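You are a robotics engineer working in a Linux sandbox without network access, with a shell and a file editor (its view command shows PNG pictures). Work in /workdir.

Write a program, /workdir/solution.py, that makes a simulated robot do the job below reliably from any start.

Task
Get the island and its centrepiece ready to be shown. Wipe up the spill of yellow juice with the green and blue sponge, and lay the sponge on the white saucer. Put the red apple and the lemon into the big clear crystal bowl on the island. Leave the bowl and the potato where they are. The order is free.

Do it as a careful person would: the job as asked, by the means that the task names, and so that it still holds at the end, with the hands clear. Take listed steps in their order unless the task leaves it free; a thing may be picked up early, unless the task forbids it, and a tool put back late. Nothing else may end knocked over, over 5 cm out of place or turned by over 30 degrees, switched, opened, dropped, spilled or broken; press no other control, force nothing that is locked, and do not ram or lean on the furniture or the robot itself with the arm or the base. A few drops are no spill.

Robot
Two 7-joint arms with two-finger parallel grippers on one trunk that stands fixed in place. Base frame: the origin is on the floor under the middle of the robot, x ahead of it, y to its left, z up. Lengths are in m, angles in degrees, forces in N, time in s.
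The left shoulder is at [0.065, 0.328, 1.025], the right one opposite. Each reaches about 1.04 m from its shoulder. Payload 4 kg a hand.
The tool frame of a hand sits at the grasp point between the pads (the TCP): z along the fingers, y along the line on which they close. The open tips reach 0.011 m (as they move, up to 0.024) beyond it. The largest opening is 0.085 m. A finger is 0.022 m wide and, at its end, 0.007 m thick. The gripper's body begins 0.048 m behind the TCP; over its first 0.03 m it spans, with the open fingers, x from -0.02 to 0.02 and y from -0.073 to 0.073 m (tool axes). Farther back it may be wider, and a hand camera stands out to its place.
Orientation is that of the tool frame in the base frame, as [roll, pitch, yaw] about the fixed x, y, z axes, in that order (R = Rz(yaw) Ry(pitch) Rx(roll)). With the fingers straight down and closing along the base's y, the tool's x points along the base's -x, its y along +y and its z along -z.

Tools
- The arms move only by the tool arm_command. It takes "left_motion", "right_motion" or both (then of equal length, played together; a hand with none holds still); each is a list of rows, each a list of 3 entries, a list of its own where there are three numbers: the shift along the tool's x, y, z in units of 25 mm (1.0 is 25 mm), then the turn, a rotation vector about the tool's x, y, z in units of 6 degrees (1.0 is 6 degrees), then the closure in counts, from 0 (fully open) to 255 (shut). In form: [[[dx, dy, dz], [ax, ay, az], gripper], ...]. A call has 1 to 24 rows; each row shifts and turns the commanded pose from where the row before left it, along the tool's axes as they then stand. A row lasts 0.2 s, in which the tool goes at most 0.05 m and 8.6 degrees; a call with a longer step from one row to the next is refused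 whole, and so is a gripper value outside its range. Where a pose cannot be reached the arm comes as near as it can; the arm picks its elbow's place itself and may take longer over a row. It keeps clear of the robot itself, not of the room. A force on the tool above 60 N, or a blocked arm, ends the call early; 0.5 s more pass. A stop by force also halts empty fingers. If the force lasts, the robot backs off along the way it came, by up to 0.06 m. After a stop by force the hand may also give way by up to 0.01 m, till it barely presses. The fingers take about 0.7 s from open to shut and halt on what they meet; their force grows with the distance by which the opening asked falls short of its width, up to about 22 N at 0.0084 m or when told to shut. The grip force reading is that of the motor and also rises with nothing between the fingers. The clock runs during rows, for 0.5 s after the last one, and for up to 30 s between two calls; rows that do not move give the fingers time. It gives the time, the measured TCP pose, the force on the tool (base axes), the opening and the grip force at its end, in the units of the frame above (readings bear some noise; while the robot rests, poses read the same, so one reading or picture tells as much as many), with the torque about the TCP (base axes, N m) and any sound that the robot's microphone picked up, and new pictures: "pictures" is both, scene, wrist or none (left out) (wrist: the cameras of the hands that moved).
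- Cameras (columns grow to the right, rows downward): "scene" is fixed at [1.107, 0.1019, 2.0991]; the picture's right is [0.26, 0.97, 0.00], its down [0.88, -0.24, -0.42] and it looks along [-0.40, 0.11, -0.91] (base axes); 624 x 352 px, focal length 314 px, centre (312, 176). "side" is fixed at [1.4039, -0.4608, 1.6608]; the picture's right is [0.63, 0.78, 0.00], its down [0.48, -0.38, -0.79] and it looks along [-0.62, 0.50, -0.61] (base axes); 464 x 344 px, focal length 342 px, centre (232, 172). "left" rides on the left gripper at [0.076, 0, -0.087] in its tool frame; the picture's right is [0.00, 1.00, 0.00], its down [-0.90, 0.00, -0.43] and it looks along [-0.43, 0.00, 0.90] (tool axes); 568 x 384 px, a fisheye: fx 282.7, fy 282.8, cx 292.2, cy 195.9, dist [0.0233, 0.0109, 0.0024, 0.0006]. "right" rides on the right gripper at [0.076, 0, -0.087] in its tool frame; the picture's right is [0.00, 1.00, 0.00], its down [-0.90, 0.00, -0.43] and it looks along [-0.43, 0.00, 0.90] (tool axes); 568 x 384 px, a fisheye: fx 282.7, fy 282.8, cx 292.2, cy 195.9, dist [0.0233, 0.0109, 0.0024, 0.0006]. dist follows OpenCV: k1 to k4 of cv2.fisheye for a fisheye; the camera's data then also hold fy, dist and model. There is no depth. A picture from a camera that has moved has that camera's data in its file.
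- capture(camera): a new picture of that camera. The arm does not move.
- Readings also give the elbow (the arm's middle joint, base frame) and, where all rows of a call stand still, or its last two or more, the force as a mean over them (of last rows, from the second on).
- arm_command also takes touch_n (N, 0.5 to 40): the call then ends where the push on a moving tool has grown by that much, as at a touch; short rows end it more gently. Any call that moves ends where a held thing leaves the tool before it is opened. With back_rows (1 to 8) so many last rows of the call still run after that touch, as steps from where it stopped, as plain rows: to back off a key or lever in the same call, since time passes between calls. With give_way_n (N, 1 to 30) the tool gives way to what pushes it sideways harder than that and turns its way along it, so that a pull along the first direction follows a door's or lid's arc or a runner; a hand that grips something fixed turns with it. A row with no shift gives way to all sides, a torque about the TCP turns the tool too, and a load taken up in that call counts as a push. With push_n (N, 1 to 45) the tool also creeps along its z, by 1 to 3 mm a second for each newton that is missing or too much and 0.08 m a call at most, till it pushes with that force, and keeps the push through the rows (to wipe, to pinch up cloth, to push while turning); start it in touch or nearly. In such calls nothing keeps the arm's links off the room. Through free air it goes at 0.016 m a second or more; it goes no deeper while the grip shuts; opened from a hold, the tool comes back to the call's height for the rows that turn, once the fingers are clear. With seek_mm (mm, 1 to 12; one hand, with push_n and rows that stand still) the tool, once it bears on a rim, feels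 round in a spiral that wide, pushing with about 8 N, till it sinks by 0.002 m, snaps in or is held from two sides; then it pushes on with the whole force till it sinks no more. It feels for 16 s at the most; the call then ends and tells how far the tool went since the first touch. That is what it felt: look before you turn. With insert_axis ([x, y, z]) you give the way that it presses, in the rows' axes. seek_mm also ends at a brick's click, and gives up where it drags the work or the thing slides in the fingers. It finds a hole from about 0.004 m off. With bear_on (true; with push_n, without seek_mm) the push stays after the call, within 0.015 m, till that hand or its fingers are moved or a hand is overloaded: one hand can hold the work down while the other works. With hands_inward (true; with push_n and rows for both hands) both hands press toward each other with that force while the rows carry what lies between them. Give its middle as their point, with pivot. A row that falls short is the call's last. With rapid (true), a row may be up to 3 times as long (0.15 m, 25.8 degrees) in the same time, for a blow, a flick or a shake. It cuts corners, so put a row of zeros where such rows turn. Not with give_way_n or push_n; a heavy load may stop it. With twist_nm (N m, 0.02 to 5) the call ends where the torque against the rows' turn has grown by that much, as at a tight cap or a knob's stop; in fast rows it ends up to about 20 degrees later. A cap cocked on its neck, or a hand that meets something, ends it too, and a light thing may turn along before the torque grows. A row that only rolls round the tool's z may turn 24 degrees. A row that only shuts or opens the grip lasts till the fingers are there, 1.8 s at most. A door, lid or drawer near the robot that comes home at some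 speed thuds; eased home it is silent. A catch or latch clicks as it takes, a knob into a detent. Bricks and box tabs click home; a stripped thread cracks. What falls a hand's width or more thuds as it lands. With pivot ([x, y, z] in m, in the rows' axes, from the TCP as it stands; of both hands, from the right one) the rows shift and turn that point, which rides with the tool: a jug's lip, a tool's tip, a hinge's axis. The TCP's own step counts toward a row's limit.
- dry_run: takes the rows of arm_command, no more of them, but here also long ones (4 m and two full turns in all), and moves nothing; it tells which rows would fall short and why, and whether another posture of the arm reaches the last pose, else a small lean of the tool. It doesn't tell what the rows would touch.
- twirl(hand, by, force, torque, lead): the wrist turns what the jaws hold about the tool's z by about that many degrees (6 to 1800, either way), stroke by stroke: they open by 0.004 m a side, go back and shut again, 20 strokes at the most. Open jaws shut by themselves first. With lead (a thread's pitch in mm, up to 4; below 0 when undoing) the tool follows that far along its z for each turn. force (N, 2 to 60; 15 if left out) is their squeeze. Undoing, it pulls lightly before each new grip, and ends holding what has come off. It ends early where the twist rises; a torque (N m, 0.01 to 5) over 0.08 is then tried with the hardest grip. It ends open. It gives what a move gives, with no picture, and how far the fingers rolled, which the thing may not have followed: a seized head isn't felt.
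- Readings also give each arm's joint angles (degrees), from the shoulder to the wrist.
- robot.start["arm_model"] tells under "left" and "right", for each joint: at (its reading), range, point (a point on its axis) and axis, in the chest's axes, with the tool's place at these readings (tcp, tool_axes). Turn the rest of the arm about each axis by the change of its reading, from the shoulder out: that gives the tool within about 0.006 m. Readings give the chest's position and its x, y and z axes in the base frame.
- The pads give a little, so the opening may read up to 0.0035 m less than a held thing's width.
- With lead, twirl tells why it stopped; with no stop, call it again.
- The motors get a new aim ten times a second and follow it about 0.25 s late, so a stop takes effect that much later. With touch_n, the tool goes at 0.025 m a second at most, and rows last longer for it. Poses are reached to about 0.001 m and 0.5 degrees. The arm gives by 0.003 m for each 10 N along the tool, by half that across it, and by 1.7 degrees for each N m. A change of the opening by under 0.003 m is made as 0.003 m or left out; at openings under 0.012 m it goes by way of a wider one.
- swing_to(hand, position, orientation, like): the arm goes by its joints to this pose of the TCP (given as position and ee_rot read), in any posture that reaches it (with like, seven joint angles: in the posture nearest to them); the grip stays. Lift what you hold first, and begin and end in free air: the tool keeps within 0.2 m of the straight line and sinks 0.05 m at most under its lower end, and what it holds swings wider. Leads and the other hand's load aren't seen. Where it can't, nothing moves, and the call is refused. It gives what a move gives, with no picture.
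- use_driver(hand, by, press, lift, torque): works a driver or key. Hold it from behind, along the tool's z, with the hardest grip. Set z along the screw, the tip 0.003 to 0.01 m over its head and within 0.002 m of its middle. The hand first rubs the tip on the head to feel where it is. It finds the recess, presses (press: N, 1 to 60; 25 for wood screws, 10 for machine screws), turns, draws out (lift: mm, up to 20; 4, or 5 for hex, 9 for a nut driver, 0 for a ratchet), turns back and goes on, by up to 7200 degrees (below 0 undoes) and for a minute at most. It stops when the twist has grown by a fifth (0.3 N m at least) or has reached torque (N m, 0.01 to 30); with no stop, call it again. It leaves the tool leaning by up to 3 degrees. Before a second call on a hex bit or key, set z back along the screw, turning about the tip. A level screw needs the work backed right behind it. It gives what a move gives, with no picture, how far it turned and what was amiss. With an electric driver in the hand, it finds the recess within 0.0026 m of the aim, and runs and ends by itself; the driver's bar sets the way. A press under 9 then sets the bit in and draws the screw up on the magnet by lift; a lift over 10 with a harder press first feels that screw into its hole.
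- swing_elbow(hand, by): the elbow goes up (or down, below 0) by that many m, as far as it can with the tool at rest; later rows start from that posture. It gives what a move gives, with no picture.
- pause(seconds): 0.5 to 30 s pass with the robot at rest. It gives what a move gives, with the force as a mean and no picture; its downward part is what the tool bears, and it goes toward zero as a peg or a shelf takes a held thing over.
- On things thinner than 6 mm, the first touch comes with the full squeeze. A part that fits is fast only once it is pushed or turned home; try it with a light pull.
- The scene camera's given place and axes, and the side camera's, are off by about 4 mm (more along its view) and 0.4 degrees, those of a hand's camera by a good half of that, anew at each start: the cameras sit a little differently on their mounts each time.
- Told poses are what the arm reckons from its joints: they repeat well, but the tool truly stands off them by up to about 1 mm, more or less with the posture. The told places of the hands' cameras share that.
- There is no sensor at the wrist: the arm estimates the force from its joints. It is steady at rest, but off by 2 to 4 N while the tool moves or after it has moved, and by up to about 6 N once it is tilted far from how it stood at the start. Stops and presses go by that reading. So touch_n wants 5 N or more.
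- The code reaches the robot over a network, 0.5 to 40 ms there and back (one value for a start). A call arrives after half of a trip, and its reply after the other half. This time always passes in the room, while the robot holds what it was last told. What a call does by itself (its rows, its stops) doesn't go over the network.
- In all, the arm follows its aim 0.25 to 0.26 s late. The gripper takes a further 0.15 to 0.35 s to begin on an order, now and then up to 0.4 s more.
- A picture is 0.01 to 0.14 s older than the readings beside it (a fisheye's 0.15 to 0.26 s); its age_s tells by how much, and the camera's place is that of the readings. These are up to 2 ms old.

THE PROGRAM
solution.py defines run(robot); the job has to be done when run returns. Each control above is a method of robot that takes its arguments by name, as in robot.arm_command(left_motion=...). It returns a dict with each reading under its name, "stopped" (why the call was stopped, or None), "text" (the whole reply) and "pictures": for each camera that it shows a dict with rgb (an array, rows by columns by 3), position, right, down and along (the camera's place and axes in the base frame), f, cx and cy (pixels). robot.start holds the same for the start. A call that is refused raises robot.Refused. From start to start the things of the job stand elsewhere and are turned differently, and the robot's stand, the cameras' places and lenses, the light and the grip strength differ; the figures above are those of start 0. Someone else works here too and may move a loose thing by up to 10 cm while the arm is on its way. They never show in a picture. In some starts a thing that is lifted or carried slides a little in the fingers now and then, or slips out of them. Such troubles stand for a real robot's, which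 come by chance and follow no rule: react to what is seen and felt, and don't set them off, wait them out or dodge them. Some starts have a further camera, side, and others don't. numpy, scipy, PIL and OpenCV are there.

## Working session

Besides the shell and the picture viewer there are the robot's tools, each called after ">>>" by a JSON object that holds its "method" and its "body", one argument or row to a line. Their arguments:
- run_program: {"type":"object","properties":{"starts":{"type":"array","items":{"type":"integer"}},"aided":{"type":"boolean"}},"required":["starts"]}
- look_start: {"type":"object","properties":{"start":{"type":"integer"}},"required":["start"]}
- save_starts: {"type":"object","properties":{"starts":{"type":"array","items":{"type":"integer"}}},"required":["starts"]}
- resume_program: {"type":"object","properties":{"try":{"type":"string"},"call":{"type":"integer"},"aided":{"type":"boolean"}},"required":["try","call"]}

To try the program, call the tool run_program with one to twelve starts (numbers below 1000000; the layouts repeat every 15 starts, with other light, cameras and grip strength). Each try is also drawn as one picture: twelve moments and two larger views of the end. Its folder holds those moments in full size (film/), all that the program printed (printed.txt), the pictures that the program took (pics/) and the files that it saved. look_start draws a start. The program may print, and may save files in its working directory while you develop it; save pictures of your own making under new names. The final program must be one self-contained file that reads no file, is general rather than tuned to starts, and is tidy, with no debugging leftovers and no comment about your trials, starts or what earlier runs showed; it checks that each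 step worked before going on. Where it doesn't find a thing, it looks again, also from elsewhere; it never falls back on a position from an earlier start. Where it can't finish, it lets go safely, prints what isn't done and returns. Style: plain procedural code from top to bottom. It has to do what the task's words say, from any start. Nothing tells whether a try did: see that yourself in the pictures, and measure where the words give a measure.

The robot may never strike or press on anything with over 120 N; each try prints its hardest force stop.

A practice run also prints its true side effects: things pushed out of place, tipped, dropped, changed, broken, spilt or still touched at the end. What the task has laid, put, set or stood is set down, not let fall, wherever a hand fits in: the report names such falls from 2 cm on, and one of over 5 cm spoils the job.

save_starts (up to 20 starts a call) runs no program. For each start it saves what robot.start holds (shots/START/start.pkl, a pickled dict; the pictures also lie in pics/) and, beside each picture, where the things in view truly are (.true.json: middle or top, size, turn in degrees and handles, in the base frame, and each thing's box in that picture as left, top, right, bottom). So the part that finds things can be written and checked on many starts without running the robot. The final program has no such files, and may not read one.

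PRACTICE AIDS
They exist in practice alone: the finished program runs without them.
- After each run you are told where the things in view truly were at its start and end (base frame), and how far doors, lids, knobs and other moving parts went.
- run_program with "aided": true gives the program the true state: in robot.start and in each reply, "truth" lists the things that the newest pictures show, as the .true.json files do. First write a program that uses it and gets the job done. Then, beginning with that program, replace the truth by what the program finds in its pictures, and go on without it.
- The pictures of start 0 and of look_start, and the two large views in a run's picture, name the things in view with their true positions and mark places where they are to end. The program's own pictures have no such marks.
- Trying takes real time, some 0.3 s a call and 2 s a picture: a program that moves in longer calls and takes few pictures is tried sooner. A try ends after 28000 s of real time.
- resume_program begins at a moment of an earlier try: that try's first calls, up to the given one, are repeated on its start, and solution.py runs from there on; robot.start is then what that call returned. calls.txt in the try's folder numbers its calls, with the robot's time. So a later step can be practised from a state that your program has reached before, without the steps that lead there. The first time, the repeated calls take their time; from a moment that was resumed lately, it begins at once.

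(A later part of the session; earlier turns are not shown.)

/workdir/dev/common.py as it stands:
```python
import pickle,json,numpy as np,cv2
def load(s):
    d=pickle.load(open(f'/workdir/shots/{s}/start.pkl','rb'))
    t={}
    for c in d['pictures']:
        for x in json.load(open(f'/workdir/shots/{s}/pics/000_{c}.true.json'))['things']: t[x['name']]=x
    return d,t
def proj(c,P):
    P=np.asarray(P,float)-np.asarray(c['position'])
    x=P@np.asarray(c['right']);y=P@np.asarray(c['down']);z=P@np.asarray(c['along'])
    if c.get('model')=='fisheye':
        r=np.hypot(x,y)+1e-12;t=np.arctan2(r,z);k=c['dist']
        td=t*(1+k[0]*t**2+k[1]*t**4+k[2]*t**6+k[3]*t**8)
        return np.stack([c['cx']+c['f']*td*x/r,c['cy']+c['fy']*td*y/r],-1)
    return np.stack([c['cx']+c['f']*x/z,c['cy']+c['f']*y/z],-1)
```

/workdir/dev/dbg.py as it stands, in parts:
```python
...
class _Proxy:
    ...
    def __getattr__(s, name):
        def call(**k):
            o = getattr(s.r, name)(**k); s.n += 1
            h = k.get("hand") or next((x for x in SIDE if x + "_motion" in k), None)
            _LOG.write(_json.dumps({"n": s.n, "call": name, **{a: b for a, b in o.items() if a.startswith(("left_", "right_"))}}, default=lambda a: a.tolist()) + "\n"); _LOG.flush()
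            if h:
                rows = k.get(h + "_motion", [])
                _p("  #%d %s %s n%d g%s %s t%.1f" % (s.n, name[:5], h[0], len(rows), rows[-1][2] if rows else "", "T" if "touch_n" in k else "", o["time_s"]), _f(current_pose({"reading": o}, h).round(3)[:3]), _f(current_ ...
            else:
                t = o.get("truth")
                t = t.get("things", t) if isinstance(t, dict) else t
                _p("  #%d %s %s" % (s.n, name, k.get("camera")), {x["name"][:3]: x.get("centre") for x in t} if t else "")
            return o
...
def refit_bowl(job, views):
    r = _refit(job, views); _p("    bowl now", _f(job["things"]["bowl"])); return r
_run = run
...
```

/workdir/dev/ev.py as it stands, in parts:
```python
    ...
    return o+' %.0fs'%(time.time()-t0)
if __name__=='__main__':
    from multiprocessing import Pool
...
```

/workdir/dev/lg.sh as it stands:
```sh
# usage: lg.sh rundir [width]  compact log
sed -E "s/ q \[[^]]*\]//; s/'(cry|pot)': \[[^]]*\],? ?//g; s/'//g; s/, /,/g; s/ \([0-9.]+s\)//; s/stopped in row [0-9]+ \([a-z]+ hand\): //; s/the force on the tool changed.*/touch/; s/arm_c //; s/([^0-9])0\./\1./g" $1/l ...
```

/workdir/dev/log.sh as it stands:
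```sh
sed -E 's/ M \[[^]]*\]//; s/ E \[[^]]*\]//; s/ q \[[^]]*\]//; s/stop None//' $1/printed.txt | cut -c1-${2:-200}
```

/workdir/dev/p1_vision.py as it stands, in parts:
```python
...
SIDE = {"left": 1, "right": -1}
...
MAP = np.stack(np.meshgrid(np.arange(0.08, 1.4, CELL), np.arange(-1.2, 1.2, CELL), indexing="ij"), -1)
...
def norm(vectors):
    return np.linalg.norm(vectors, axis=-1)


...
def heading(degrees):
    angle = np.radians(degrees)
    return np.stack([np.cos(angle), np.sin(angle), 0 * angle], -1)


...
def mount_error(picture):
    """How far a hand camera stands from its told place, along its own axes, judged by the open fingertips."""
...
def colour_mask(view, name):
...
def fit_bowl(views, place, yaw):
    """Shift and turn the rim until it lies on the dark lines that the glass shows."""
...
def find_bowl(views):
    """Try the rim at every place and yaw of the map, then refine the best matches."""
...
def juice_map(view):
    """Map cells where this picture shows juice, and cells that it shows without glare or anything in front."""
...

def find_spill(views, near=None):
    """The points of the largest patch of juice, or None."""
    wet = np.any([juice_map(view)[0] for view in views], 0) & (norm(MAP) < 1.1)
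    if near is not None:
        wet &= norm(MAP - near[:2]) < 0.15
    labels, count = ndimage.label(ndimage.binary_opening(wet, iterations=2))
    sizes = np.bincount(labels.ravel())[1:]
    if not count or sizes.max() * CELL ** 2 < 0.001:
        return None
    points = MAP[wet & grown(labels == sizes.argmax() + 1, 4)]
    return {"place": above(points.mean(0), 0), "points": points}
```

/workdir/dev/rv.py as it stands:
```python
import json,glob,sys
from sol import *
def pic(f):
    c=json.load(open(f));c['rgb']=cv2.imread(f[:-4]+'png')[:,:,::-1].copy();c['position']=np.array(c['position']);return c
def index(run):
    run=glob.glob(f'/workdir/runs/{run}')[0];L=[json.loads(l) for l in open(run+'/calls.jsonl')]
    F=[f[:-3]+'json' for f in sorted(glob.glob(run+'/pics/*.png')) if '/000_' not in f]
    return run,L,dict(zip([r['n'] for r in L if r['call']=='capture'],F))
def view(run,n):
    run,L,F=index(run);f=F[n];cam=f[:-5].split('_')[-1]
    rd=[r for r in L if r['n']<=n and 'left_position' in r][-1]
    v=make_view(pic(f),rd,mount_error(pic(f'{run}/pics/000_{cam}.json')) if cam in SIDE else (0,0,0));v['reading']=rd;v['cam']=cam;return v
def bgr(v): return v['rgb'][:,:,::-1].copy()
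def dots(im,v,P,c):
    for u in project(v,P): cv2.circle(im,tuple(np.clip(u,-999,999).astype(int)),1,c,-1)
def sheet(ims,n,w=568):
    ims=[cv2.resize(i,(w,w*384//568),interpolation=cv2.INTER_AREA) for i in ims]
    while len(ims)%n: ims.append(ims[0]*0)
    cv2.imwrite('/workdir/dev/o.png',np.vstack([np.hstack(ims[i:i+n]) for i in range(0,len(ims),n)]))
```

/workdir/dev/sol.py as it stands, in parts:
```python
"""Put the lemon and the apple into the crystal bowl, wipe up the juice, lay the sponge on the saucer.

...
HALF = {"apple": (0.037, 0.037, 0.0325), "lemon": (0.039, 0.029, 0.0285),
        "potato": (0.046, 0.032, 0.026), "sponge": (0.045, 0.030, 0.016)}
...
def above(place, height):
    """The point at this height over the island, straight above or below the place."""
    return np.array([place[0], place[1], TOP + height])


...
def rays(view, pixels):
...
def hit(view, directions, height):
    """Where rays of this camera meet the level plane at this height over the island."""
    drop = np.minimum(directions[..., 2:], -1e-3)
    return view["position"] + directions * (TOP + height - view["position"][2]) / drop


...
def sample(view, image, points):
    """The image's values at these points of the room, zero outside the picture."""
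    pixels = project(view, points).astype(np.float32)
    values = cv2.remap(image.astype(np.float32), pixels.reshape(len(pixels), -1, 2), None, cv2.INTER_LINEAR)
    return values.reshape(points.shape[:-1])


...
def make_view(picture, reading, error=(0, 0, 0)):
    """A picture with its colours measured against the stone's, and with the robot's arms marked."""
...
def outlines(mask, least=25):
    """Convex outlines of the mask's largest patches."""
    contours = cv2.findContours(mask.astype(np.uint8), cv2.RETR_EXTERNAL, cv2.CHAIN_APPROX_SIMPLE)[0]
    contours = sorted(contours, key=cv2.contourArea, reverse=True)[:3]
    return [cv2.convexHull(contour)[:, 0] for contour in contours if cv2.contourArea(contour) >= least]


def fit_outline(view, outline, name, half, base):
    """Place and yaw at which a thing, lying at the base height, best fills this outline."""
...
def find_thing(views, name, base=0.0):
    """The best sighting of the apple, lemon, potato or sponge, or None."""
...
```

```bash
cd /workdir/dev; cat > ev7.py <<'E'
from rv import *
import re,os
def one(run):
    run=os.path.basename(run);R,L,F=index(run);txt=open(R+('/log.txt' if os.path.exists(R+'/log.txt') else '/printed.txt')).read().split('\n');o=run[4:]+' '
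    for cam in SIDE:
        E=[mount_error(pic(f'{R}/pics/000_{cam}.json'))]
        for n,f in F.items():
            rd=[r for r in L if r['n']<=n and 'left_position' in r][-1]
            if cam in f.split('/')[-1] and rd[cam+'_gripper_width']>.0835 and rd[cam+'_position'][2]>1.0: E.append(mount_error(pic(f)))
        if len(E)>1: E=np.array(E)*1000;m=np.median(E,0);o+='%s m%s dev%s '%(cam[0],m.round().astype(int),norm(E-m).round().astype(int)[:8])
    cap=None;done=set()
    for l in txt:
        m=re.match(r'  #(\d+) capture',l)
        if m: cap=int(m[1])
        if l.startswith('    bowl now') and 'b' not in done:
            done.add('b');b=eval(l[13:]);v=view(run,cap)
            wrong=[fit_bowl([v],np.array(b['place'])+.08*heading(a),b['yaw']) for a in(0,90,180,270)]
            g=find_bowl([v])
            o+='|bowl %.2f wrong %.2f glob %s '%(b['score'],max([w['score'] for w in wrong if norm(w['place']-b['place'])>.01]+[0]),g and int(1000*norm(g['place']-b['place'])))
        if l.startswith('find_spill') and 'place' in l: sp=np.array(eval(re.search(r"'place': (\[.*?\])",l)[1]));c0=cap
        if l.startswith('wipe [') and 'w' not in done:
            done.add('w');ims=[]
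            for c in(c0,cap):
                v=view(run,c);wet,shown=juice_map(v);off=norm(MAP-sp[:2]);ims.append(bgr(v)[:150,190:400])
                o+='|wet %d shown %.2f '%((wet&(off<.09)).sum(),shown[off<.05].mean())
            im=np.vstack(ims);cv2.putText(im,run[9:],(2,15),0,.5,(0,0,255))
    return o,im
if __name__=='__main__':
    from multiprocessing import Pool
    cv2.setNumThreads(1);ims=[]
    for o,im in Pool(2).imap(one,sorted(sum([glob.glob('/workdir/runs/'+a) for a in sys.argv[1:]],[]))): print(o);ims.append(im)
    while len(ims)%6: ims.append(ims[0]*0)
    cv2.imwrite('o.png',np.vstack([np.hstack(ims[i:i+6]) for i in range(0,len(ims),6)]))
E
python ev7.py '009*' '010*'
```

```text
start0 l m[0 0 4] dev[1 1 0 1 1 0] r m[-1 -1 -1] dev[0 0 0] |bowl 0.39 wrong 0.20 glob 0 |wet 316 shown 1.00 |wet 0 shown 1.00 
start1 l m[-1  2 -1] dev[1 0 0 0 0 0 0] r m[ 1 -1  5] dev[0 1 0 0] |bowl 0.28 wrong 0.17 glob 0 |wet 356 shown 1.00 |wet 0 shown 0.98 
start2 l m[-2 -1  3] dev[0 0 0 0 0 0 0 1] |bowl 0.27 wrong 0.15 glob 0 |wet 313 shown 1.00 |wet 0 shown 1.00 
start4 r m[ 1 -1 -1] dev[0 0 0 1 1 0 2 2] |bowl 0.26 wrong 0.20 glob None |wet 344 shown 0.99 |wet 0 shown 1.00 
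start5 l m[-1 -2  1] dev[1 0 0 0 1 1] r m[ 2 -3  1] dev[1 1 0] |bowl 0.41 wrong 0.20 glob 0 |wet 304 shown 1.00 |wet 0 shown 1.00 
start6 l m[-1  2 -1] dev[0 0 0 0 0 0] r m[1 1 0] dev[1 0 0] |bowl 0.28 wrong 0.14 glob None |wet 362 shown 1.00 |wet 0 shown 0.99 
start10 r m[ 0  1 -1] dev[0 0 0 0 0 0 0 0] |bowl 0.32 wrong 0.20 glob 0 |wet 322 shown 0.99 |wet 0 shown 0.99 
start11 l m[-1  0  3] dev[0 0 0 1 0 0] r m[ 0  1 -3] dev[0 0 0] |bowl 0.20 wrong 0.15 glob None |wet 334 shown 1.00 |wet 0 shown 1.00 
start12 r m[ 3  0 -3] dev[0 0 0 0 0 1 0 0] |bowl 0.36 wrong 0.19 glob 0 |wet 342 shown 1.00 |wet 0 shown 1.00 
start13 l m[-1  0 -1] dev[0 0 1 0 0 1] r m[ 1  1 -3] dev[0 0 0] |bowl 0.39 wrong 0.19 glob 0 |wet 330 shown 1.00 |wet 0 shown 1.00 
start14 r m[1 2 1] dev[0 0 0 0 0 0 6 1] |bowl 0.30 wrong 0.19 glob 0 |wet 333 shown 1.00 |wet 0 shown 1.00 
start17 l m[-2  0  5] dev[1 8 1 1 1 1 0 0] |bowl 0.30 wrong 0.20 glob 0 |wet 317 shown 1.00 |wet 0 shown 0.99 
start28 l m[ 2  0 -1] dev[0 0 0 0 0 0] r m[-2  0  6] dev[0 0 1] |bowl 0.39 wrong 0.19 glob 0 |wet 332 shown 1.00 |wet 0 shown 1.00 
start29 r m[ 2  2 -2] dev[0 0 0 2 0 0 0 0] |bowl 0.31 wrong 0.18 glob 0 |wet 270 shown 0.84 |wet 0 shown 1.00 
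start66 l m[-2 -3  1] dev[1 0 0 0 0 0 1 1] |bowl 0.30 wrong 0.15 glob 0 |wet 314 shown 1.00 |wet 0 shown 1.00 
start7 l m[ 0  1 -3] dev[0 0 0 0 0 0] r m[ 0  2 -1] dev[0 0 0] |bowl 0.33 wrong 0.16 glob 0 |wet 353 shown 1.00 |wet 0 shown 1.00 
start8 r m[-1 -1  2] dev[0 0 1 0 1 1 1 1] |bowl 0.37 wrong 0.18 glob 0 |wet 325 shown 1.00 |wet 0 shown 1.00 
start9 l m[ 1 -1  5] dev[0 0 0 1 0 0] r m[ 1  0 -5] dev[1 1 0] |bowl 0.40 wrong 0.19 glob 0 |wet 351 shown 1.00 |wet 0 shown 1.00 
```

View /workdir/dev/o.png

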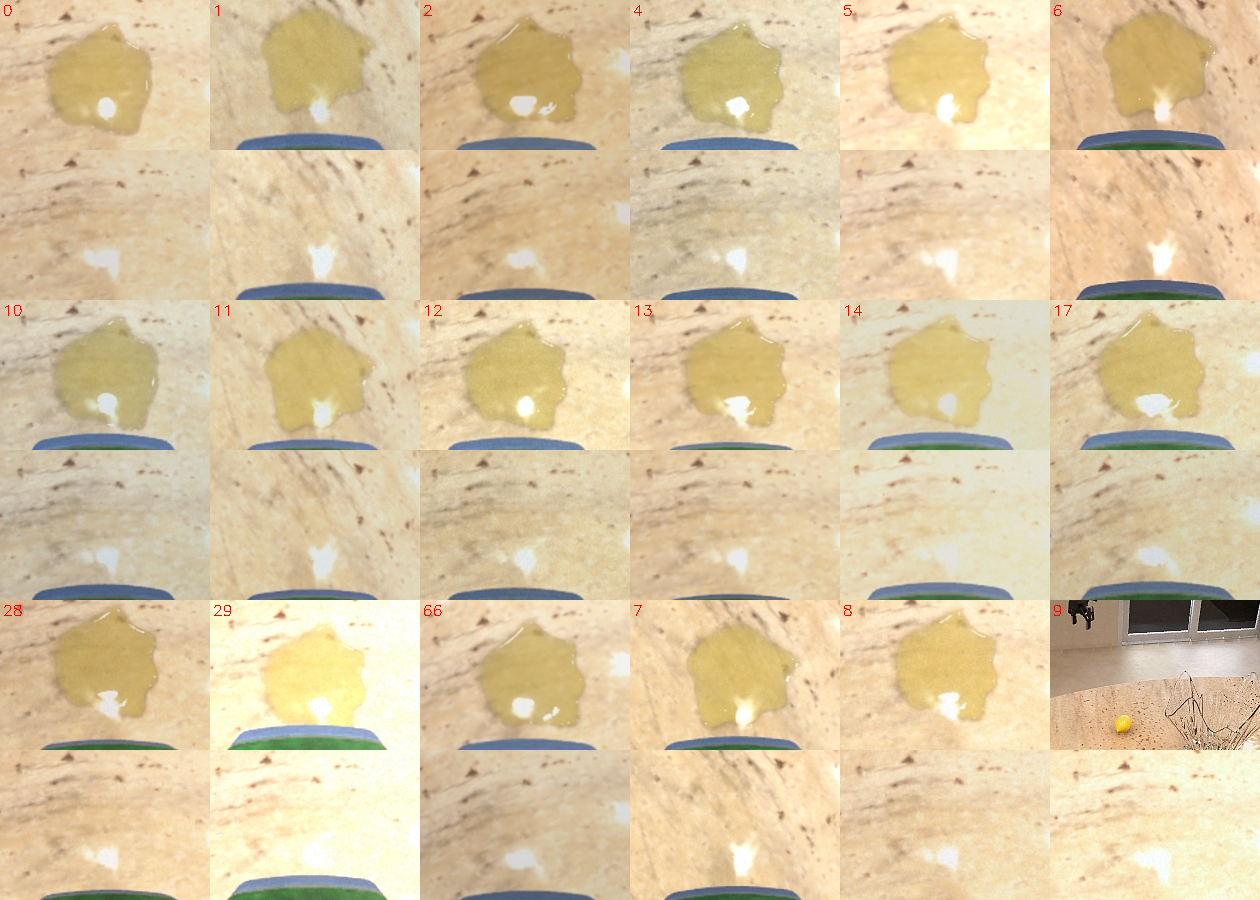

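```bash
cd /workdir/dev; grep -B3 "find_spill.*None" ../runs/010_start9/log.txt | cut -c1-120; python - <<'E'
from rv import *
import re
t=open('../runs/010_start9/log.txt').read();n=int(re.search(r'#(\d+) capture[^\n]*\nfind_spill \[\] -> None',t)[1])
v=view('010_start9',n);im=bgr(v);m=im.copy();m[colour_mask(v,'lemon')]=(255,0,0);m[colour_mask(v,'potato')]=(0,0,255)
print([v[k][60:80,280:300].mean() for k in('red','yellow','light')]);sheet([im,m],2,480)
E
```

```text
pick_up ['sponge'] -> True (0.8s)
  #57 arm_c r n18 g123  t147.3 [0.48, -0.053, 1.075] [33.0, -0.0, 10.0] F [-1.0, 0.5, 0.0] w 0.0447 5.4 q [21, 20, -18, 
  #58 capture right {'spo': [0.47, -0.059, 1.059], 'sau': [1.007, -0.153, 0.935], 'app': [0.914, 0.439, 0.994], 'cry': [
find_spill [] -> None (0.1s)
[np.float32(0.087878406), np.float32(0.29406738), np.float32(0.8272197)]
```

View /workdir/dev/o.png

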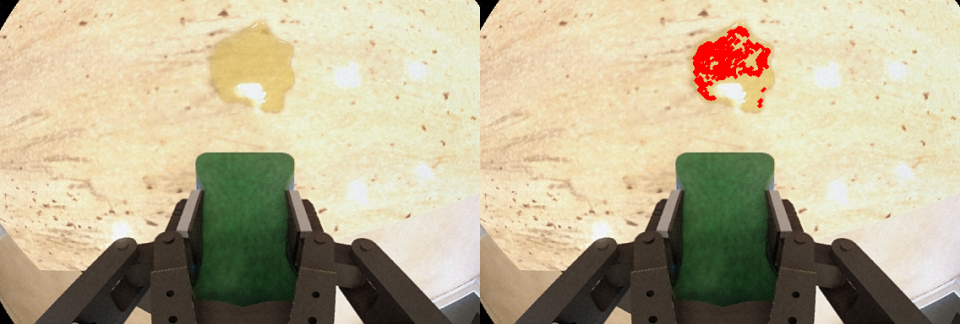

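```bash
cd /workdir/dev; cat > col4.py <<'E'
from common import *
from sol import *
SP={0.41:(0.56,0.0),0.18:(0.44,0.15),-0.37:(0.40,-0.40)}
PO={0:(.988,.083),5:(.807,-.098)}
def one(s):
    d,t=load(s);out=[];sp=SP[t['crystal bowl']['centre'][1]]
    V={c:make_view(d['pictures'][c],d) for c in d['pictures']}
    po=t['potato']['centre'] if 'potato' in t else find_thing([V['side'],V['scene']],'potato')['place']
    for c,v in V.items():
        rgb=v['rgb'].astype(float);st=np.median((cv2.GaussianBlur(rgb,(0,0),.7)[...,2]+10)/v['white'])-10
        g=hit(v,rays(v,np.moveaxis(np.mgrid[:rgb.shape[0]:4,:rgb.shape[1]:4][::-1],0,-1)),0);k=(norm(g[...,:2]-(.6,0))<.8)&(abs(v['light'][::4,::4]-1)<.25)
        stone=np.median(rgb[::4,::4][k],0) if k.any() else [0]*3
        for n,p,h in(('s',sp,0),('p',po,.026)):
            P=above(p,h)+np.array([(a,b,0) for a in np.arange(-.05,.05,.004) for b in np.arange(-.05,.05,.004)])
            if ((P-v['position'])@v['axes'][2]).min()<.02: continue
            r,y,l,o=[sample(v,v[k],P) for k in('red','yellow','light','open')];k=(y>.18)&(o>.99)&(r>-.15)&(r<.42)&(l>.3)
            if k.sum()>110: out.append((n,s,c,np.median(r[k]),np.median(y[k]),np.median(l[k]),*stone))
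    return out
if __name__=='__main__':
    from multiprocessing import Pool
    cv2.setNumThreads(1);R=[x for o in Pool(2).imap(one,range(80)) for x in o];pickle.dump(R,open('/tmp/col4.pkl','wb'))
    ims=[]
    for grp in(('scene',),('side',),('left','right')):
        im=np.zeros((400,420,3),np.uint8);f=lambda r,y:(int((y-.1)*700),int(320-r*900))
        for g in np.arange(0,.7,.1): cv2.line(im,f(-.2,g),f(.5,g),(70,70,70));cv2.line(im,f(g,0),f(g,1),(70,70,70));cv2.putText(im,'%.1f'%g,f(g,.1),0,.35,(255,255,255));cv2.putText(im,'%.1f'%g,f(-.08,g),0,.35,(255,255,255))
        cv2.line(im,f(.03,0),f(.2,1),(255,255,255))
        for n,s,c,r,y,l,R0,G0,B0 in R:
            if c in grp: cv2.circle(im,f(r,y),4 if R0>247 else 1,(0,255,255) if n=='s' else (0,90,255))
        ims.append(im)
    cv2.imwrite('o.png',np.hstack(ims))
E
python col4.py
```

```text
(no output)
```

View /workdir/dev/o.png

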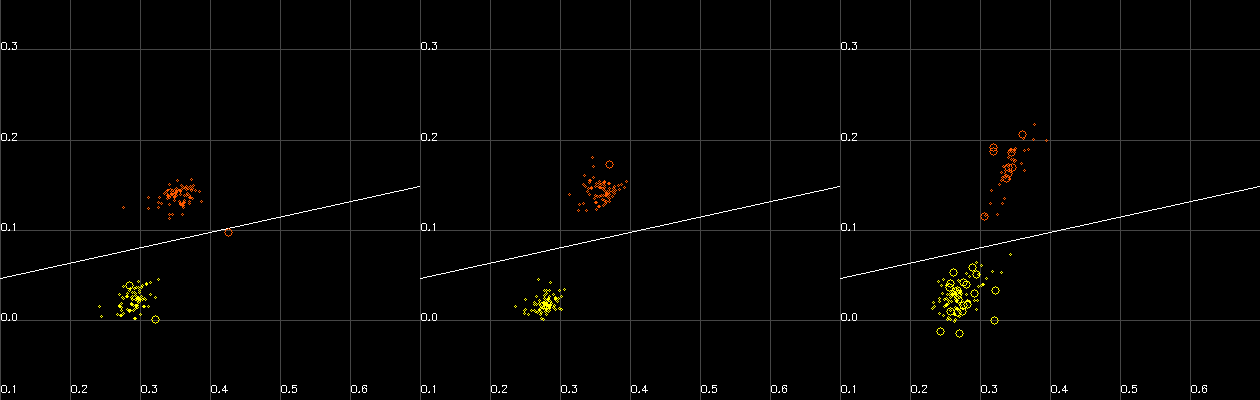

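```bash
cd /workdir/dev; cat > col5.py <<'E'
from common import *
from sol import *
def one(s):
    d,t=load(s);out=[]
    for c in d['pictures']:
        v=make_view(d['pictures'][c],d)
        for n in ('lemon','apple','sponge'):
            m=colour_mask(v,n)
            for o in outlines(m):
                p=hit(v,rays(v,o.mean(0)),.03)
                if norm(p[:2])>1.6: continue
                k=np.zeros(m.shape,np.uint8);cv2.fillConvexPoly(k,o,1);k=m&(k>0);f=fit_outline(v,o,n,HALF[n],0)
                out.append((n,bool(norm(p[:2]-t[n]['centre'][:2])<.07),c,s,round(float(np.percentile(v['yellow' if n=='lemon' else 'red'][k],70)),2),round(float(f['doubt'])*1000),p[:2].round(2).tolist()))
    return out
if __name__=='__main__':
    from multiprocessing import Pool
    cv2.setNumThreads(1);R=[x for o in Pool(2).imap(one,range(80)) for x in o]
    for n in('lemon','apple','sponge'):
        print(n,'true lowest',[r[2:6] for r in sorted((r for r in R if r[0]==n and r[1] and r[5]<15),key=lambda r:abs(r[4]))[:6]])
        F=[r for r in R if r[0]==n and not r[1]];print('   false',len(F),[r[2:] for r in sorted(F,key=lambda r:r[5])[:7]])
E
python col5.py
```

```text
lemon true lowest [('scene', 52, 0.77, 7), ('scene', 57, 0.77, 8), ('right', 10, 0.78, 4), ('right', 14, 0.78, 6), ('scene', 75, 0.78, 8), ('scene', 0, 0.79, 11)]
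   false 1 [('scene', 70, 0.94, 20, [1.01, -0.44])]
apple true lowest [('scene', 34, 0.71, 12), ('scene', 6, 0.81, 10), ('scene', 40, 0.83, 9), ('scene', 21, 0.84, 10), ('scene', 32, 0.84, 11), ('scene', 59, 0.85, 10)]
   false 0 []
sponge true lowest [('left', 50, -0.18, 10), ('left', 35, -0.19, 11), ('left', 52, -0.21, 12), ('left', 5, -0.22, 10), ('right', 36, -0.22, 5), ('left', 66, -0.22, 9)]
   false 4 [('right', 12, -0.22, 35, [0.54, -0.49]), ('side', 52, -0.16, 50, [0.16, -0.97]), ('side', 41, -0.13, 179, [-0.31, -0.47]), ('side', 41, -0.26, 398, [-0.99, -0.91])]
```

```bash
cd /workdir; ls dev runs; cat dev/p1_vision.py
```

```text
dev:
acc.npy
bowlcrop.py
bowlopt.py
build.sh
col.py
col2.py
col3.py
col4.py
col5.py
common.py
dbg.py
ev.py
ev2.py
ev3.py
ev4.py
ev5.py
ev6.py
ev7.py
exp1.py
exp2.py
exp3.py
lg.sh
lib.py
log.sh
m_left0.png
m_left1.png
m_right0.png
m_right1.png
m_scene0.png
m_scene1.png
m_side0.png
m_side1.png
mont.py
o.png
o2.png
p1_old.py
p1_vision.py
p2_motion.py
p3_task.py
rv.py
sheet.py
sil.py
sol.py
sym.py
t.py
vox.py

runs:
005_start1
006_start1
006_start3
007_start1
007_start3
008_start3
009_start0
009_start1
009_start2
009_start4
009_start5
009_start6
010_start10
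010_start11
010_start12
010_start13
010_start14
010_start17
010_start28
010_start29
010_start66
010_start7
010_start8
010_start9
"""Put the lemon and the apple into the crystal bowl, wipe up the juice, lay the sponge on the saucer.

Lengths are in metres, angles in degrees, places in the robot's base frame.
"""
import itertools

import cv2
import numpy as np
from scipy import ndimage
from scipy.optimize import least_squares, minimize
from scipy.spatial import cKDTree
from scipy.spatial.transform import Rotation

# ---------------------------------------------------------------- measures

UP = np.array([0.0, 0.0, 1.0])
TOP = 0.925                                  # height of the island
SIDE = {"left": 1, "right": -1}
SHOULDER = {hand: np.array([0.06, 0.33 * side, 1.0248]) for hand, side in SIDE.items()}
UPPER_ARM, FOREARM, WRIST_TO_TCP = 0.4208, 0.3144, 0.3095
REACH = 0.7335                               # from shoulder to wrist, with the elbow all but straight
FULL_OPENING = 0.085
TRAVEL_HEIGHT = 0.125                        # of the TCP over the island: clears all but the bowl
FINGERTIP_PIXELS = [(198.7, 238), (385.1, 238)]   # inner corners of the open fingers in a well-mounted hand camera

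# The hand as balls (x, y, z, radius) in the tool frame: wrist, plug, cameras, knuckles, pads.
HAND = np.array([(0, 0, z, 0.0385) for z in np.arange(-0.125, -0.26, -0.015)]
                + [(0, 0, -0.28, 0.045), (0, 0, -0.31, 0.05)]
                + [(-0.043, 0, z, 0.019) for z in (-0.097, -0.112)]
                + [(0.08, 0, -0.103, 0.025), (0.066, 0.03, -0.157, 0.022), (0.066, -0.03, -0.157, 0.022)]
                + [(0, y, z, 0.024) for y in (-0.058, 0.058) for z in (-0.04, -0.06, -0.08)]
                + [(0, y, z, 0.015) for y in (-0.047, 0.047) for z in (0.003, -0.02)])

# Half the length, width and height of the loose things.
HALF = {"apple": (0.037, 0.037, 0.0325), "lemon": (0.039, 0.029, 0.0285),
        "potato": (0.046, 0.032, 0.026), "sponge": (0.045, 0.030, 0.016)}
GRIP_FORCE = {"apple": 13, "lemon": 7, "sponge": 5}
SAUCER_RADIUS, SAUCER_HEIGHT, SAUCER_FLOOR = 0.0745, 0.02, 0.01

# A quarter of the bowl's rim: bearing from its long axis, radius, height. Each end dips to a spout.
BOWL_RIM = np.array([
    (0, 0.176, 0.173), (6, 0.174, 0.182), (12, 0.169, 0.195), (18, 0.166, 0.209), (24, 0.162, 0.233),
    (30, 0.158, 0.259), (33, 0.153, 0.275), (36, 0.150, 0.285), (39, 0.146, 0.288), (42, 0.141, 0.284),
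    (45, 0.134, 0.269), (48, 0.129, 0.249), (54, 0.119, 0.219), (57, 0.113, 0.206), (60, 0.110, 0.195),
    (63, 0.110, 0.190), (66, 0.113, 0.188), (69, 0.121, 0.187), (72, 0.127, 0.187), (75, 0.130, 0.190),
    (78, 0.130, 0.194), (84, 0.124, 0.199), (90, 0.118, 0.203)])
BOWL_FLOOR, BOWL_FLOOR_RADIUS = 0.035, 0.073

# The map on which pictures are laid out as if seen from straight above.
CELL = 0.004
MAP = np.stack(np.meshgrid(np.arange(0.08, 1.4, CELL), np.arange(-1.2, 1.2, CELL), indexing="ij"), -1)


# ---------------------------------------------------------------- geometry

def norm(vectors):
    return np.linalg.norm(vectors, axis=-1)


def unit(vectors):
    return vectors / norm(vectors)[..., None]


def turn(axis, degrees):
    return cv2.Rodrigues(np.radians(degrees) * np.asarray(axis, float))[0]


def heading(degrees):
    angle = np.radians(degrees)
    return np.stack([np.cos(angle), np.sin(angle), 0 * angle], -1)


def bearing(vector):
    return np.degrees(np.arctan2(vector[1], vector[0]))


def wrap(degrees, period=360):
    return (degrees + period / 2) % period - period / 2


def above(place, height):
    """The point at this height over the island, straight above or below the place."""
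    return np.array([place[0], place[1], TOP + height])


def bowl_outline(place, yaw, step, share=1.0):
    """Points round the bowl's wall, at this share of the way from its floor up to its rim."""
    around = np.arange(0, 360, step)
    folded = abs(wrap(around, 180))
    radius = BOWL_FLOOR_RADIUS + share * (np.interp(folded, BOWL_RIM[:, 0], BOWL_RIM[:, 1]) - BOWL_FLOOR_RADIUS)
    height = BOWL_FLOOR + share * (np.interp(folded, BOWL_RIM[:, 0], BOWL_RIM[:, 2]) - BOWL_FLOOR)
    return above(place, 0) + radius[:, None] * heading(around + yaw) + height[:, None] * UP


def bowl_wall(bowl, step):
    shares = np.linspace(0, 1, 80 // step)
    return np.vstack([bowl_outline(bowl["place"], bowl["yaw"], step, share) for share in shares])


def surface(name, half):
    """Points on a thing about its middle: a rounded box, a blunt ball or an ellipsoid."""
    rise = np.radians(np.arange(-80, 81, 16))[:, None, None]
    power = 0.7 if name == "apple" else 1.0
    ball = (np.cos(rise) ** power * heading(np.arange(7.5, 360, 15))
            + np.sign(rise) * abs(np.sin(rise)) ** power * UP).reshape(-1, 3)
    if name == "sponge":
        return np.sign(ball) * (np.array(half) - 0.005) + 0.005 * ball
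    return ball * half


# ---------------------------------------------------------------- cameras

def fisheye_radius(view, angle):
    return angle * (1 + sum(k * angle ** (2 * i + 2) for i, k in enumerate(view["dist"])))


def project(view, points):
    x, y, z = np.moveaxis((points - view["position"]) @ view["axes"].T, -1, 0)
    if "dist" in view:
        off = np.hypot(x, y) + 1e-9
        scale = fisheye_radius(view, np.arctan2(off, z)) / off
    else:
        scale = 1 / np.maximum(z, 1e-3)
    return np.stack([view["cx"] + view["f"] * scale * x, view["cy"] + view["f"] * scale * y], -1)


def rays(view, pixels):
    flat = (pixels - np.array([view["cx"], view["cy"]])) / view["f"]
    if "dist" in view:
        angles = np.linspace(0, 1.5, 300)
        off = norm(flat) + 1e-9
        flat = flat * (np.tan(np.interp(off, fisheye_radius(view, angles), angles)) / off)[..., None]
    return unit(flat @ view["axes"][:2] + view["axes"][2])


def hit(view, directions, height):
    """Where rays of this camera meet the level plane at this height over the island."""
    drop = np.minimum(directions[..., 2:], -1e-3)
    return view["position"] + directions * (TOP + height - view["position"][2]) / drop


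def view_doubt(view, place):
    """About how far this camera may misplace what it sees there."""
    toward = place - view["position"]
    return 0.004 * norm(toward) / unit(toward)[2] ** 2


def sample(view, image, points):
    """The image's values at these points of the room, zero outside the picture."""
    pixels = project(view, points).astype(np.float32)
    values = cv2.remap(image.astype(np.float32), pixels.reshape(len(pixels), -1, 2), None, cv2.INTER_LINEAR)
    return values.reshape(points.shape[:-1])


def mapped(view, image, height):
    return sample(view, image, np.dstack([MAP, np.full(MAP.shape[:2], TOP + height)]))


def shifted(layer, offset):
    """A map whose cells hold what the layer has at this offset from them."""
    move = np.float32([[1, 0, -offset[1] / CELL], [0, 1, -offset[0] / CELL]])
    return cv2.warpAffine(layer, move, layer.shape[::-1])


def grown(mask, pixels):
    disc = cv2.getStructuringElement(cv2.MORPH_ELLIPSE, (2 * pixels + 1, 2 * pixels + 1))
    return cv2.dilate(mask.astype(np.uint8), disc) > 0


def mount_error(picture):
    """How far a hand camera stands from its told place, along its own axes, judged by the open fingertips."""
    down, across = np.gradient(cv2.GaussianBlur(picture["rgb"][..., 0].astype(np.float32), (0, 0), 1))
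    left = 175 + np.median(across[255:272, 175:225], 0).argmax()
    right = 365 + np.median(across[255:272, 365:415], 0).argmin()
    row = 218 + np.median(down[218:262, np.r_[left - 17:left - 6, right + 7:right + 18]], 1).argmin()
    middles = []
    for corners in (FINGERTIP_PIXELS, [(left, row), (right, row)]):
        pair = rays(dict(picture, axes=np.eye(3)), np.array(corners, float))
        middles.append(pair.mean(0) * FULL_OPENING / norm(pair[1] - pair[0]))
    error = middles[0] - middles[1]
    return error if norm(error) < 0.013 else np.zeros(3)


def tool_pose(reading, hand):
    rotation = Rotation.from_euler("xyz", reading[hand + "_ee_rot"], degrees=True).as_matrix()
    return np.array(reading[hand + "_position"]), rotation


def arm_balls(reading, hand):
    place, rotation = tool_pose(reading, hand)
    joints = [SHOULDER[hand] - 0.28 * UP, SHOULDER[hand], reading[hand + "_elbow"],
              place - WRIST_TO_TCP * rotation[:, 2]]
    links = np.vstack([np.linspace(a, b, 12) for a, b in zip(joints, joints[1:])])
    return np.vstack([np.c_[links, np.full(len(links), 0.058)],
                      np.c_[place + HAND[:, :3] @ rotation.T, HAND[:, 3]]])


def make_view(picture, reading, error=(0, 0, 0)):
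    """A picture with its colours measured against the stone's, and with the robot's arms marked."""
    view = dict(picture, axes=np.array([picture["right"], picture["down"], picture["along"]]))
    view["position"] = picture["position"] + np.array(error) @ view["axes"]
    rgb = picture["rgb"].astype(np.float32)
    rows, columns = rgb.shape[:2]

    hidden = np.zeros((rows, columns), np.uint8)
    for *centre, radius in np.vstack([arm_balls(reading, hand) for hand in SIDE]):
        toward = centre - view["position"]
        if toward @ view["axes"][2] > radius:
            across = unit(np.cross(toward, view["axes"][0]))
            ring = heading(np.arange(0, 360, 20))[:, :2] @ [across, np.cross(unit(toward), across)]
            cv2.fillPoly(hidden, [project(view, centre + 1.05 * radius * ring).astype(np.int32)], 1)
    view["open"] = hidden == 0
    view["inner"] = ndimage.binary_erosion(view["open"], iterations=3)

    ground = hit(view, rays(view, np.moveaxis(np.mgrid[:rows:4, :columns:4][::-1], 0, -1)), 0)
    ahead = view["open"][::4, ::4] & (ground[..., 0] > 0.25) & (norm(ground[..., :2] - (0.6, 0)) < 0.8)
    stone = rgb[::4, ::4][ahead if ahead.sum() > 1500 else view["open"][::4, ::4]]
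    stone = np.median(stone[stone.sum(1) > 0.5 * np.percentile(stone.sum(1), 75)], 0)
    relative = (cv2.GaussianBlur(rgb, (0, 0), 0.7) + 10) / (stone + 10)
    view["red"] = np.log(relative[..., 0] / relative[..., 1])
    view["yellow"] = np.log(relative[..., 1] / relative[..., 2])
    view["light"] = relative.mean(2)
    view["white"] = relative[..., 2]

    grey = rgb.mean(2)
    behind = cv2.medianBlur(grey.astype(np.uint8), 15 if "dist" in view else 9).astype(np.float32)
    on_stone = view["open"] & ~grown(behind < 0.55 * stone.mean(), 4)
    view["lines"] = np.clip((behind - grey) / (behind + 20) - 0.03, 0, 0.2) * 5 * on_stone
    return view


# ---------------------------------------------------------------- finding things

def colour_mask(view, name):
    red, yellow, light = view["red"], view["yellow"], view["light"]
    if name == "apple":
        mask = (red > 0.42) & (red > 0.9 * yellow)
    elif name == "lemon":
        mask = (yellow > 0.46) & (abs(red) < 0.05 + 0.15 * yellow) & (light > 0.3)
    elif name == "potato":
        mask = (yellow > 0.22) & (red > 0.03 + 0.17 * yellow) & (red < 0.42) & (light > 0.3)
    else:
        sure = ((red < -0.25) | ((yellow < -0.36) & (red < -0.15))) & (light > 0.2) & (light < 0.85)
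        pale = (((red < -0.14) & (yellow > 0.03)) | (red < -0.2) | ((yellow < -0.26) & (red < -0.09))) & (light > 0.36)
        mask = ndimage.binary_propagation(ndimage.binary_opening(sure), mask=sure | pale)
    return ndimage.binary_opening(mask & (light > 0.12), iterations=2 if "dist" in view else 1)


def outlines(mask, least=25):
    """Convex outlines of the mask's largest patches."""
    contours = cv2.findContours(mask.astype(np.uint8), cv2.RETR_EXTERNAL, cv2.CHAIN_APPROX_SIMPLE)[0]
    contours = sorted(contours, key=cv2.contourArea, reverse=True)[:3]
    return [cv2.convexHull(contour)[:, 0] for contour in contours if cv2.contourArea(contour) >= least]


def fit_outline(view, outline, name, half, base):
    """Place and yaw at which a thing, lying at the base height, best fills this outline."""
    directions = rays(view, outline)
    middle = unit(directions.max(0) + directions.min(0))
    guess = hit(view, middle, base + half[2])
    distance = norm(guess - view["position"])
    across = unit(np.cross(middle, view["axes"][0]))
    fan = heading(np.arange(0, 360, 10))[:, :2] @ [across, np.cross(middle, across)]

    def extents(toward):
        return distance * (toward @ fan.T / (toward @ middle)[:, None]).max(0)

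    def misses(pose):
        points = above(pose, base + half[2]) + shape @ turn(UP, pose[2]).T
        return extents(points - view["position"]) - seen

    shape, seen = surface(name, half), extents(directions)
    start = min(([*guess[:2], yaw] for yaw in range(10, 190, 15)), key=lambda pose: norm(misses(pose)))
    fit = least_squares(misses, start, loss="soft_l1", f_scale=0.002, x_scale=[1, 1, 2000], max_nfev=25)
    whole = view["inner"][outline[:, 1], outline[:, 0]].all()
    return {"place": above(fit.x, base + half[2]), "yaw": fit.x[2], "half": half,
            "doubt": abs(fit.fun).mean() * (1 if whole else 1.5) + view_doubt(view, guess)}


def find_thing(views, name, base=0.0):
    """The best sighting of the apple, lemon, potato or sponge, or None."""
    sightings = []
    for view in views:
        for outline in outlines(colour_mask(view, name)):
            if norm(hit(view, rays(view, outline.mean(0)), base)[:2]) < 1.6:
                sightings.append(fit_outline(view, outline, name, HALF[name], base))
    return min((s for s in sightings if s["doubt"] < 0.02), key=lambda s: s["doubt"], default=None)


def saucer_scores(view):
    """For each map cell, how well a smooth disc round it stands out as whiter, all the way round."""
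    white = mapped(view, view["white"], SAUCER_HEIGHT)
    shown = view["open"] & ~grown(colour_mask(view, "sponge"), 8 if "dist" in view else 1)
    shown = (mapped(view, shown, SAUCER_HEIGHT) > 0.99).astype(np.float32)
    plain = mapped(view, (view["white"] > 0.85) & (view["yellow"] < 0.03), SAUCER_HEIGHT)
    edge, count = np.zeros_like(white), np.zeros_like(white)
    for way in heading(np.arange(0, 360, 10)):
        inner, outer = (SAUCER_RADIUS - 0.007) * way, (SAUCER_RADIUS + 0.006) * way
        both = shifted(shown, 0.8 * inner) * shifted(shown, outer)
        rim = shifted(white, inner)
        step = rim - np.minimum(shifted(white, outer), shifted(white, outer - 0.004 * way))
        uneven = abs(rim - shifted(white, 0.8 * inner))
        edge += both * shifted(plain, inner) * np.clip((step - uneven) / 0.05, -1, 1)
        count += 0.3 + 0.7 * both
    marks = cv2.blur(shown * mapped(view, view["lines"], SAUCER_HEIGHT), (23, 23))
    return cv2.GaussianBlur(edge / count - np.minimum(5 * marks, 0.2), (0, 0), 0.8)


def find_saucer(views, known):
    """The best sighting of the saucer, or None.

    Where it was last seen, less of its rim will do. The bowl's foot, which looks alike, is ruled out.
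    """
    odds = sum(bonus * (norm(MAP - known[name]["place"][:2]) < radius)
               for name, radius, bonus in (("saucer", 0.035, 0.25), ("bowl", 0.12, -1)) if name in known)
    best, sighting = 0.6, None
    for view in views:
        scores = saucer_scores(view) + odds
        if scores.max() > best:
            best, place = scores.max(), above(MAP.reshape(-1, 2)[scores.argmax()], SAUCER_FLOOR)
            sighting = {"place": place, "doubt": 0.002 + view_doubt(view, place)}
    return sighting


def fit_bowl(views, place, yaw):
    """Shift and turn the rim until it lies on the dark lines that the glass shows."""
    pose = np.array([place[0], place[1], yaw])
    for blur, stride in ((0.006, 0.008), (0.002, 0.002)):
        layers = [cv2.GaussianBlur(v["lines"], (0, 0), blur * v["f"] / norm(above(pose, 0.2) - v["position"]))
                  for v in views]

        def mismatch(trial):
            rim = bowl_outline(trial, trial[2], 1.5)
            return -np.mean([sample(view, layer, rim) for view, layer in zip(views, layers)])

        nudges = itertools.product(range(-3, 4), range(-3, 4), [0])
        pose = min((pose + stride * np.array(nudge) for nudge in nudges), key=mismatch)
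        simplex = pose + stride * np.array([(0, 0, 0), (1, 0, 0), (0, 1, 0), (0, 0, 400)])
        fit = minimize(mismatch, pose, method="Nelder-Mead", options={"initial_simplex": simplex, "maxfev": 90})
        pose = fit.x
    return {"place": above(pose, 0), "yaw": pose[2], "score": -fit.fun,
            "doubt": 0.002 + min(view_doubt(view, above(pose, 0)) for view in views)}


def find_bowl(views):
    """Try the rim at every place and yaw of the map, then refine the best matches."""
    layers = {}
    for level in range(17, 30):
        layer = sum(mapped(view, view["lines"], level / 100) for view in views)
        layers[level] = cv2.GaussianBlur(layer, (0, 0), 1.5) - cv2.GaussianBlur(layer, (0, 0), 6)
    matches = []
    for yaw in range(0, 180, 6):
        score = sum(shifted(layers[round(100 * (point[2] - TOP))], point) for point in bowl_outline((0, 0), yaw, 6))
        matches.append((score.max(), yaw, MAP.reshape(-1, 2)[score.argmax()]))
    best = max((fit_bowl(views, place, yaw) for _, yaw, place in sorted(matches)[-4:]), key=lambda b: b["score"])
    return best if best["score"] > 0.22 else None


def juice_map(view):
    """Map cells where this picture shows juice, and cells that it shows without glare or anything in front."""
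    things = np.zeros(view["red"].shape, np.uint8)
    for name in HALF:
        for outline in outlines(colour_mask(view, name), 300 if "dist" in view else 25):
            cv2.fillConvexPoly(things, outline, 1)
    free = view["open"] & ~grown(things | (view["light"] < 0.45), 7 if "dist" in view else 3)
    shown = mapped(view, free, 0) > 0.99
    tint = cv2.GaussianBlur(mapped(view, view["yellow"] - view["red"], 0), (0, 0), 0.7)
    stone = shown
    for _ in range(2):
        weight = cv2.blur(stone.astype(np.float32), (45, 45))
        excess = tint - cv2.blur(tint * stone, (45, 45)) / np.maximum(weight, 1e-3)
        stone = shown & (excess < 0.08)
    return shown & (excess > 0.12) & (tint > 0.1), shown


def find_spill(views, near=None):
    """The points of the largest patch of juice, or None."""
    wet = np.any([juice_map(view)[0] for view in views], 0) & (norm(MAP) < 1.1)
    if near is not None:
        wet &= norm(MAP - near[:2]) < 0.15
    labels, count = ndimage.label(ndimage.binary_opening(wet, iterations=2))
    sizes = np.bincount(labels.ravel())[1:]
    if not count or sizes.max() * CELL ** 2 < 0.001:
        return None
    points = MAP[wet & grown(labels == sizes.argmax() + 1, 4)]
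    return {"place": above(points.mean(0), 0), "points": points}
```

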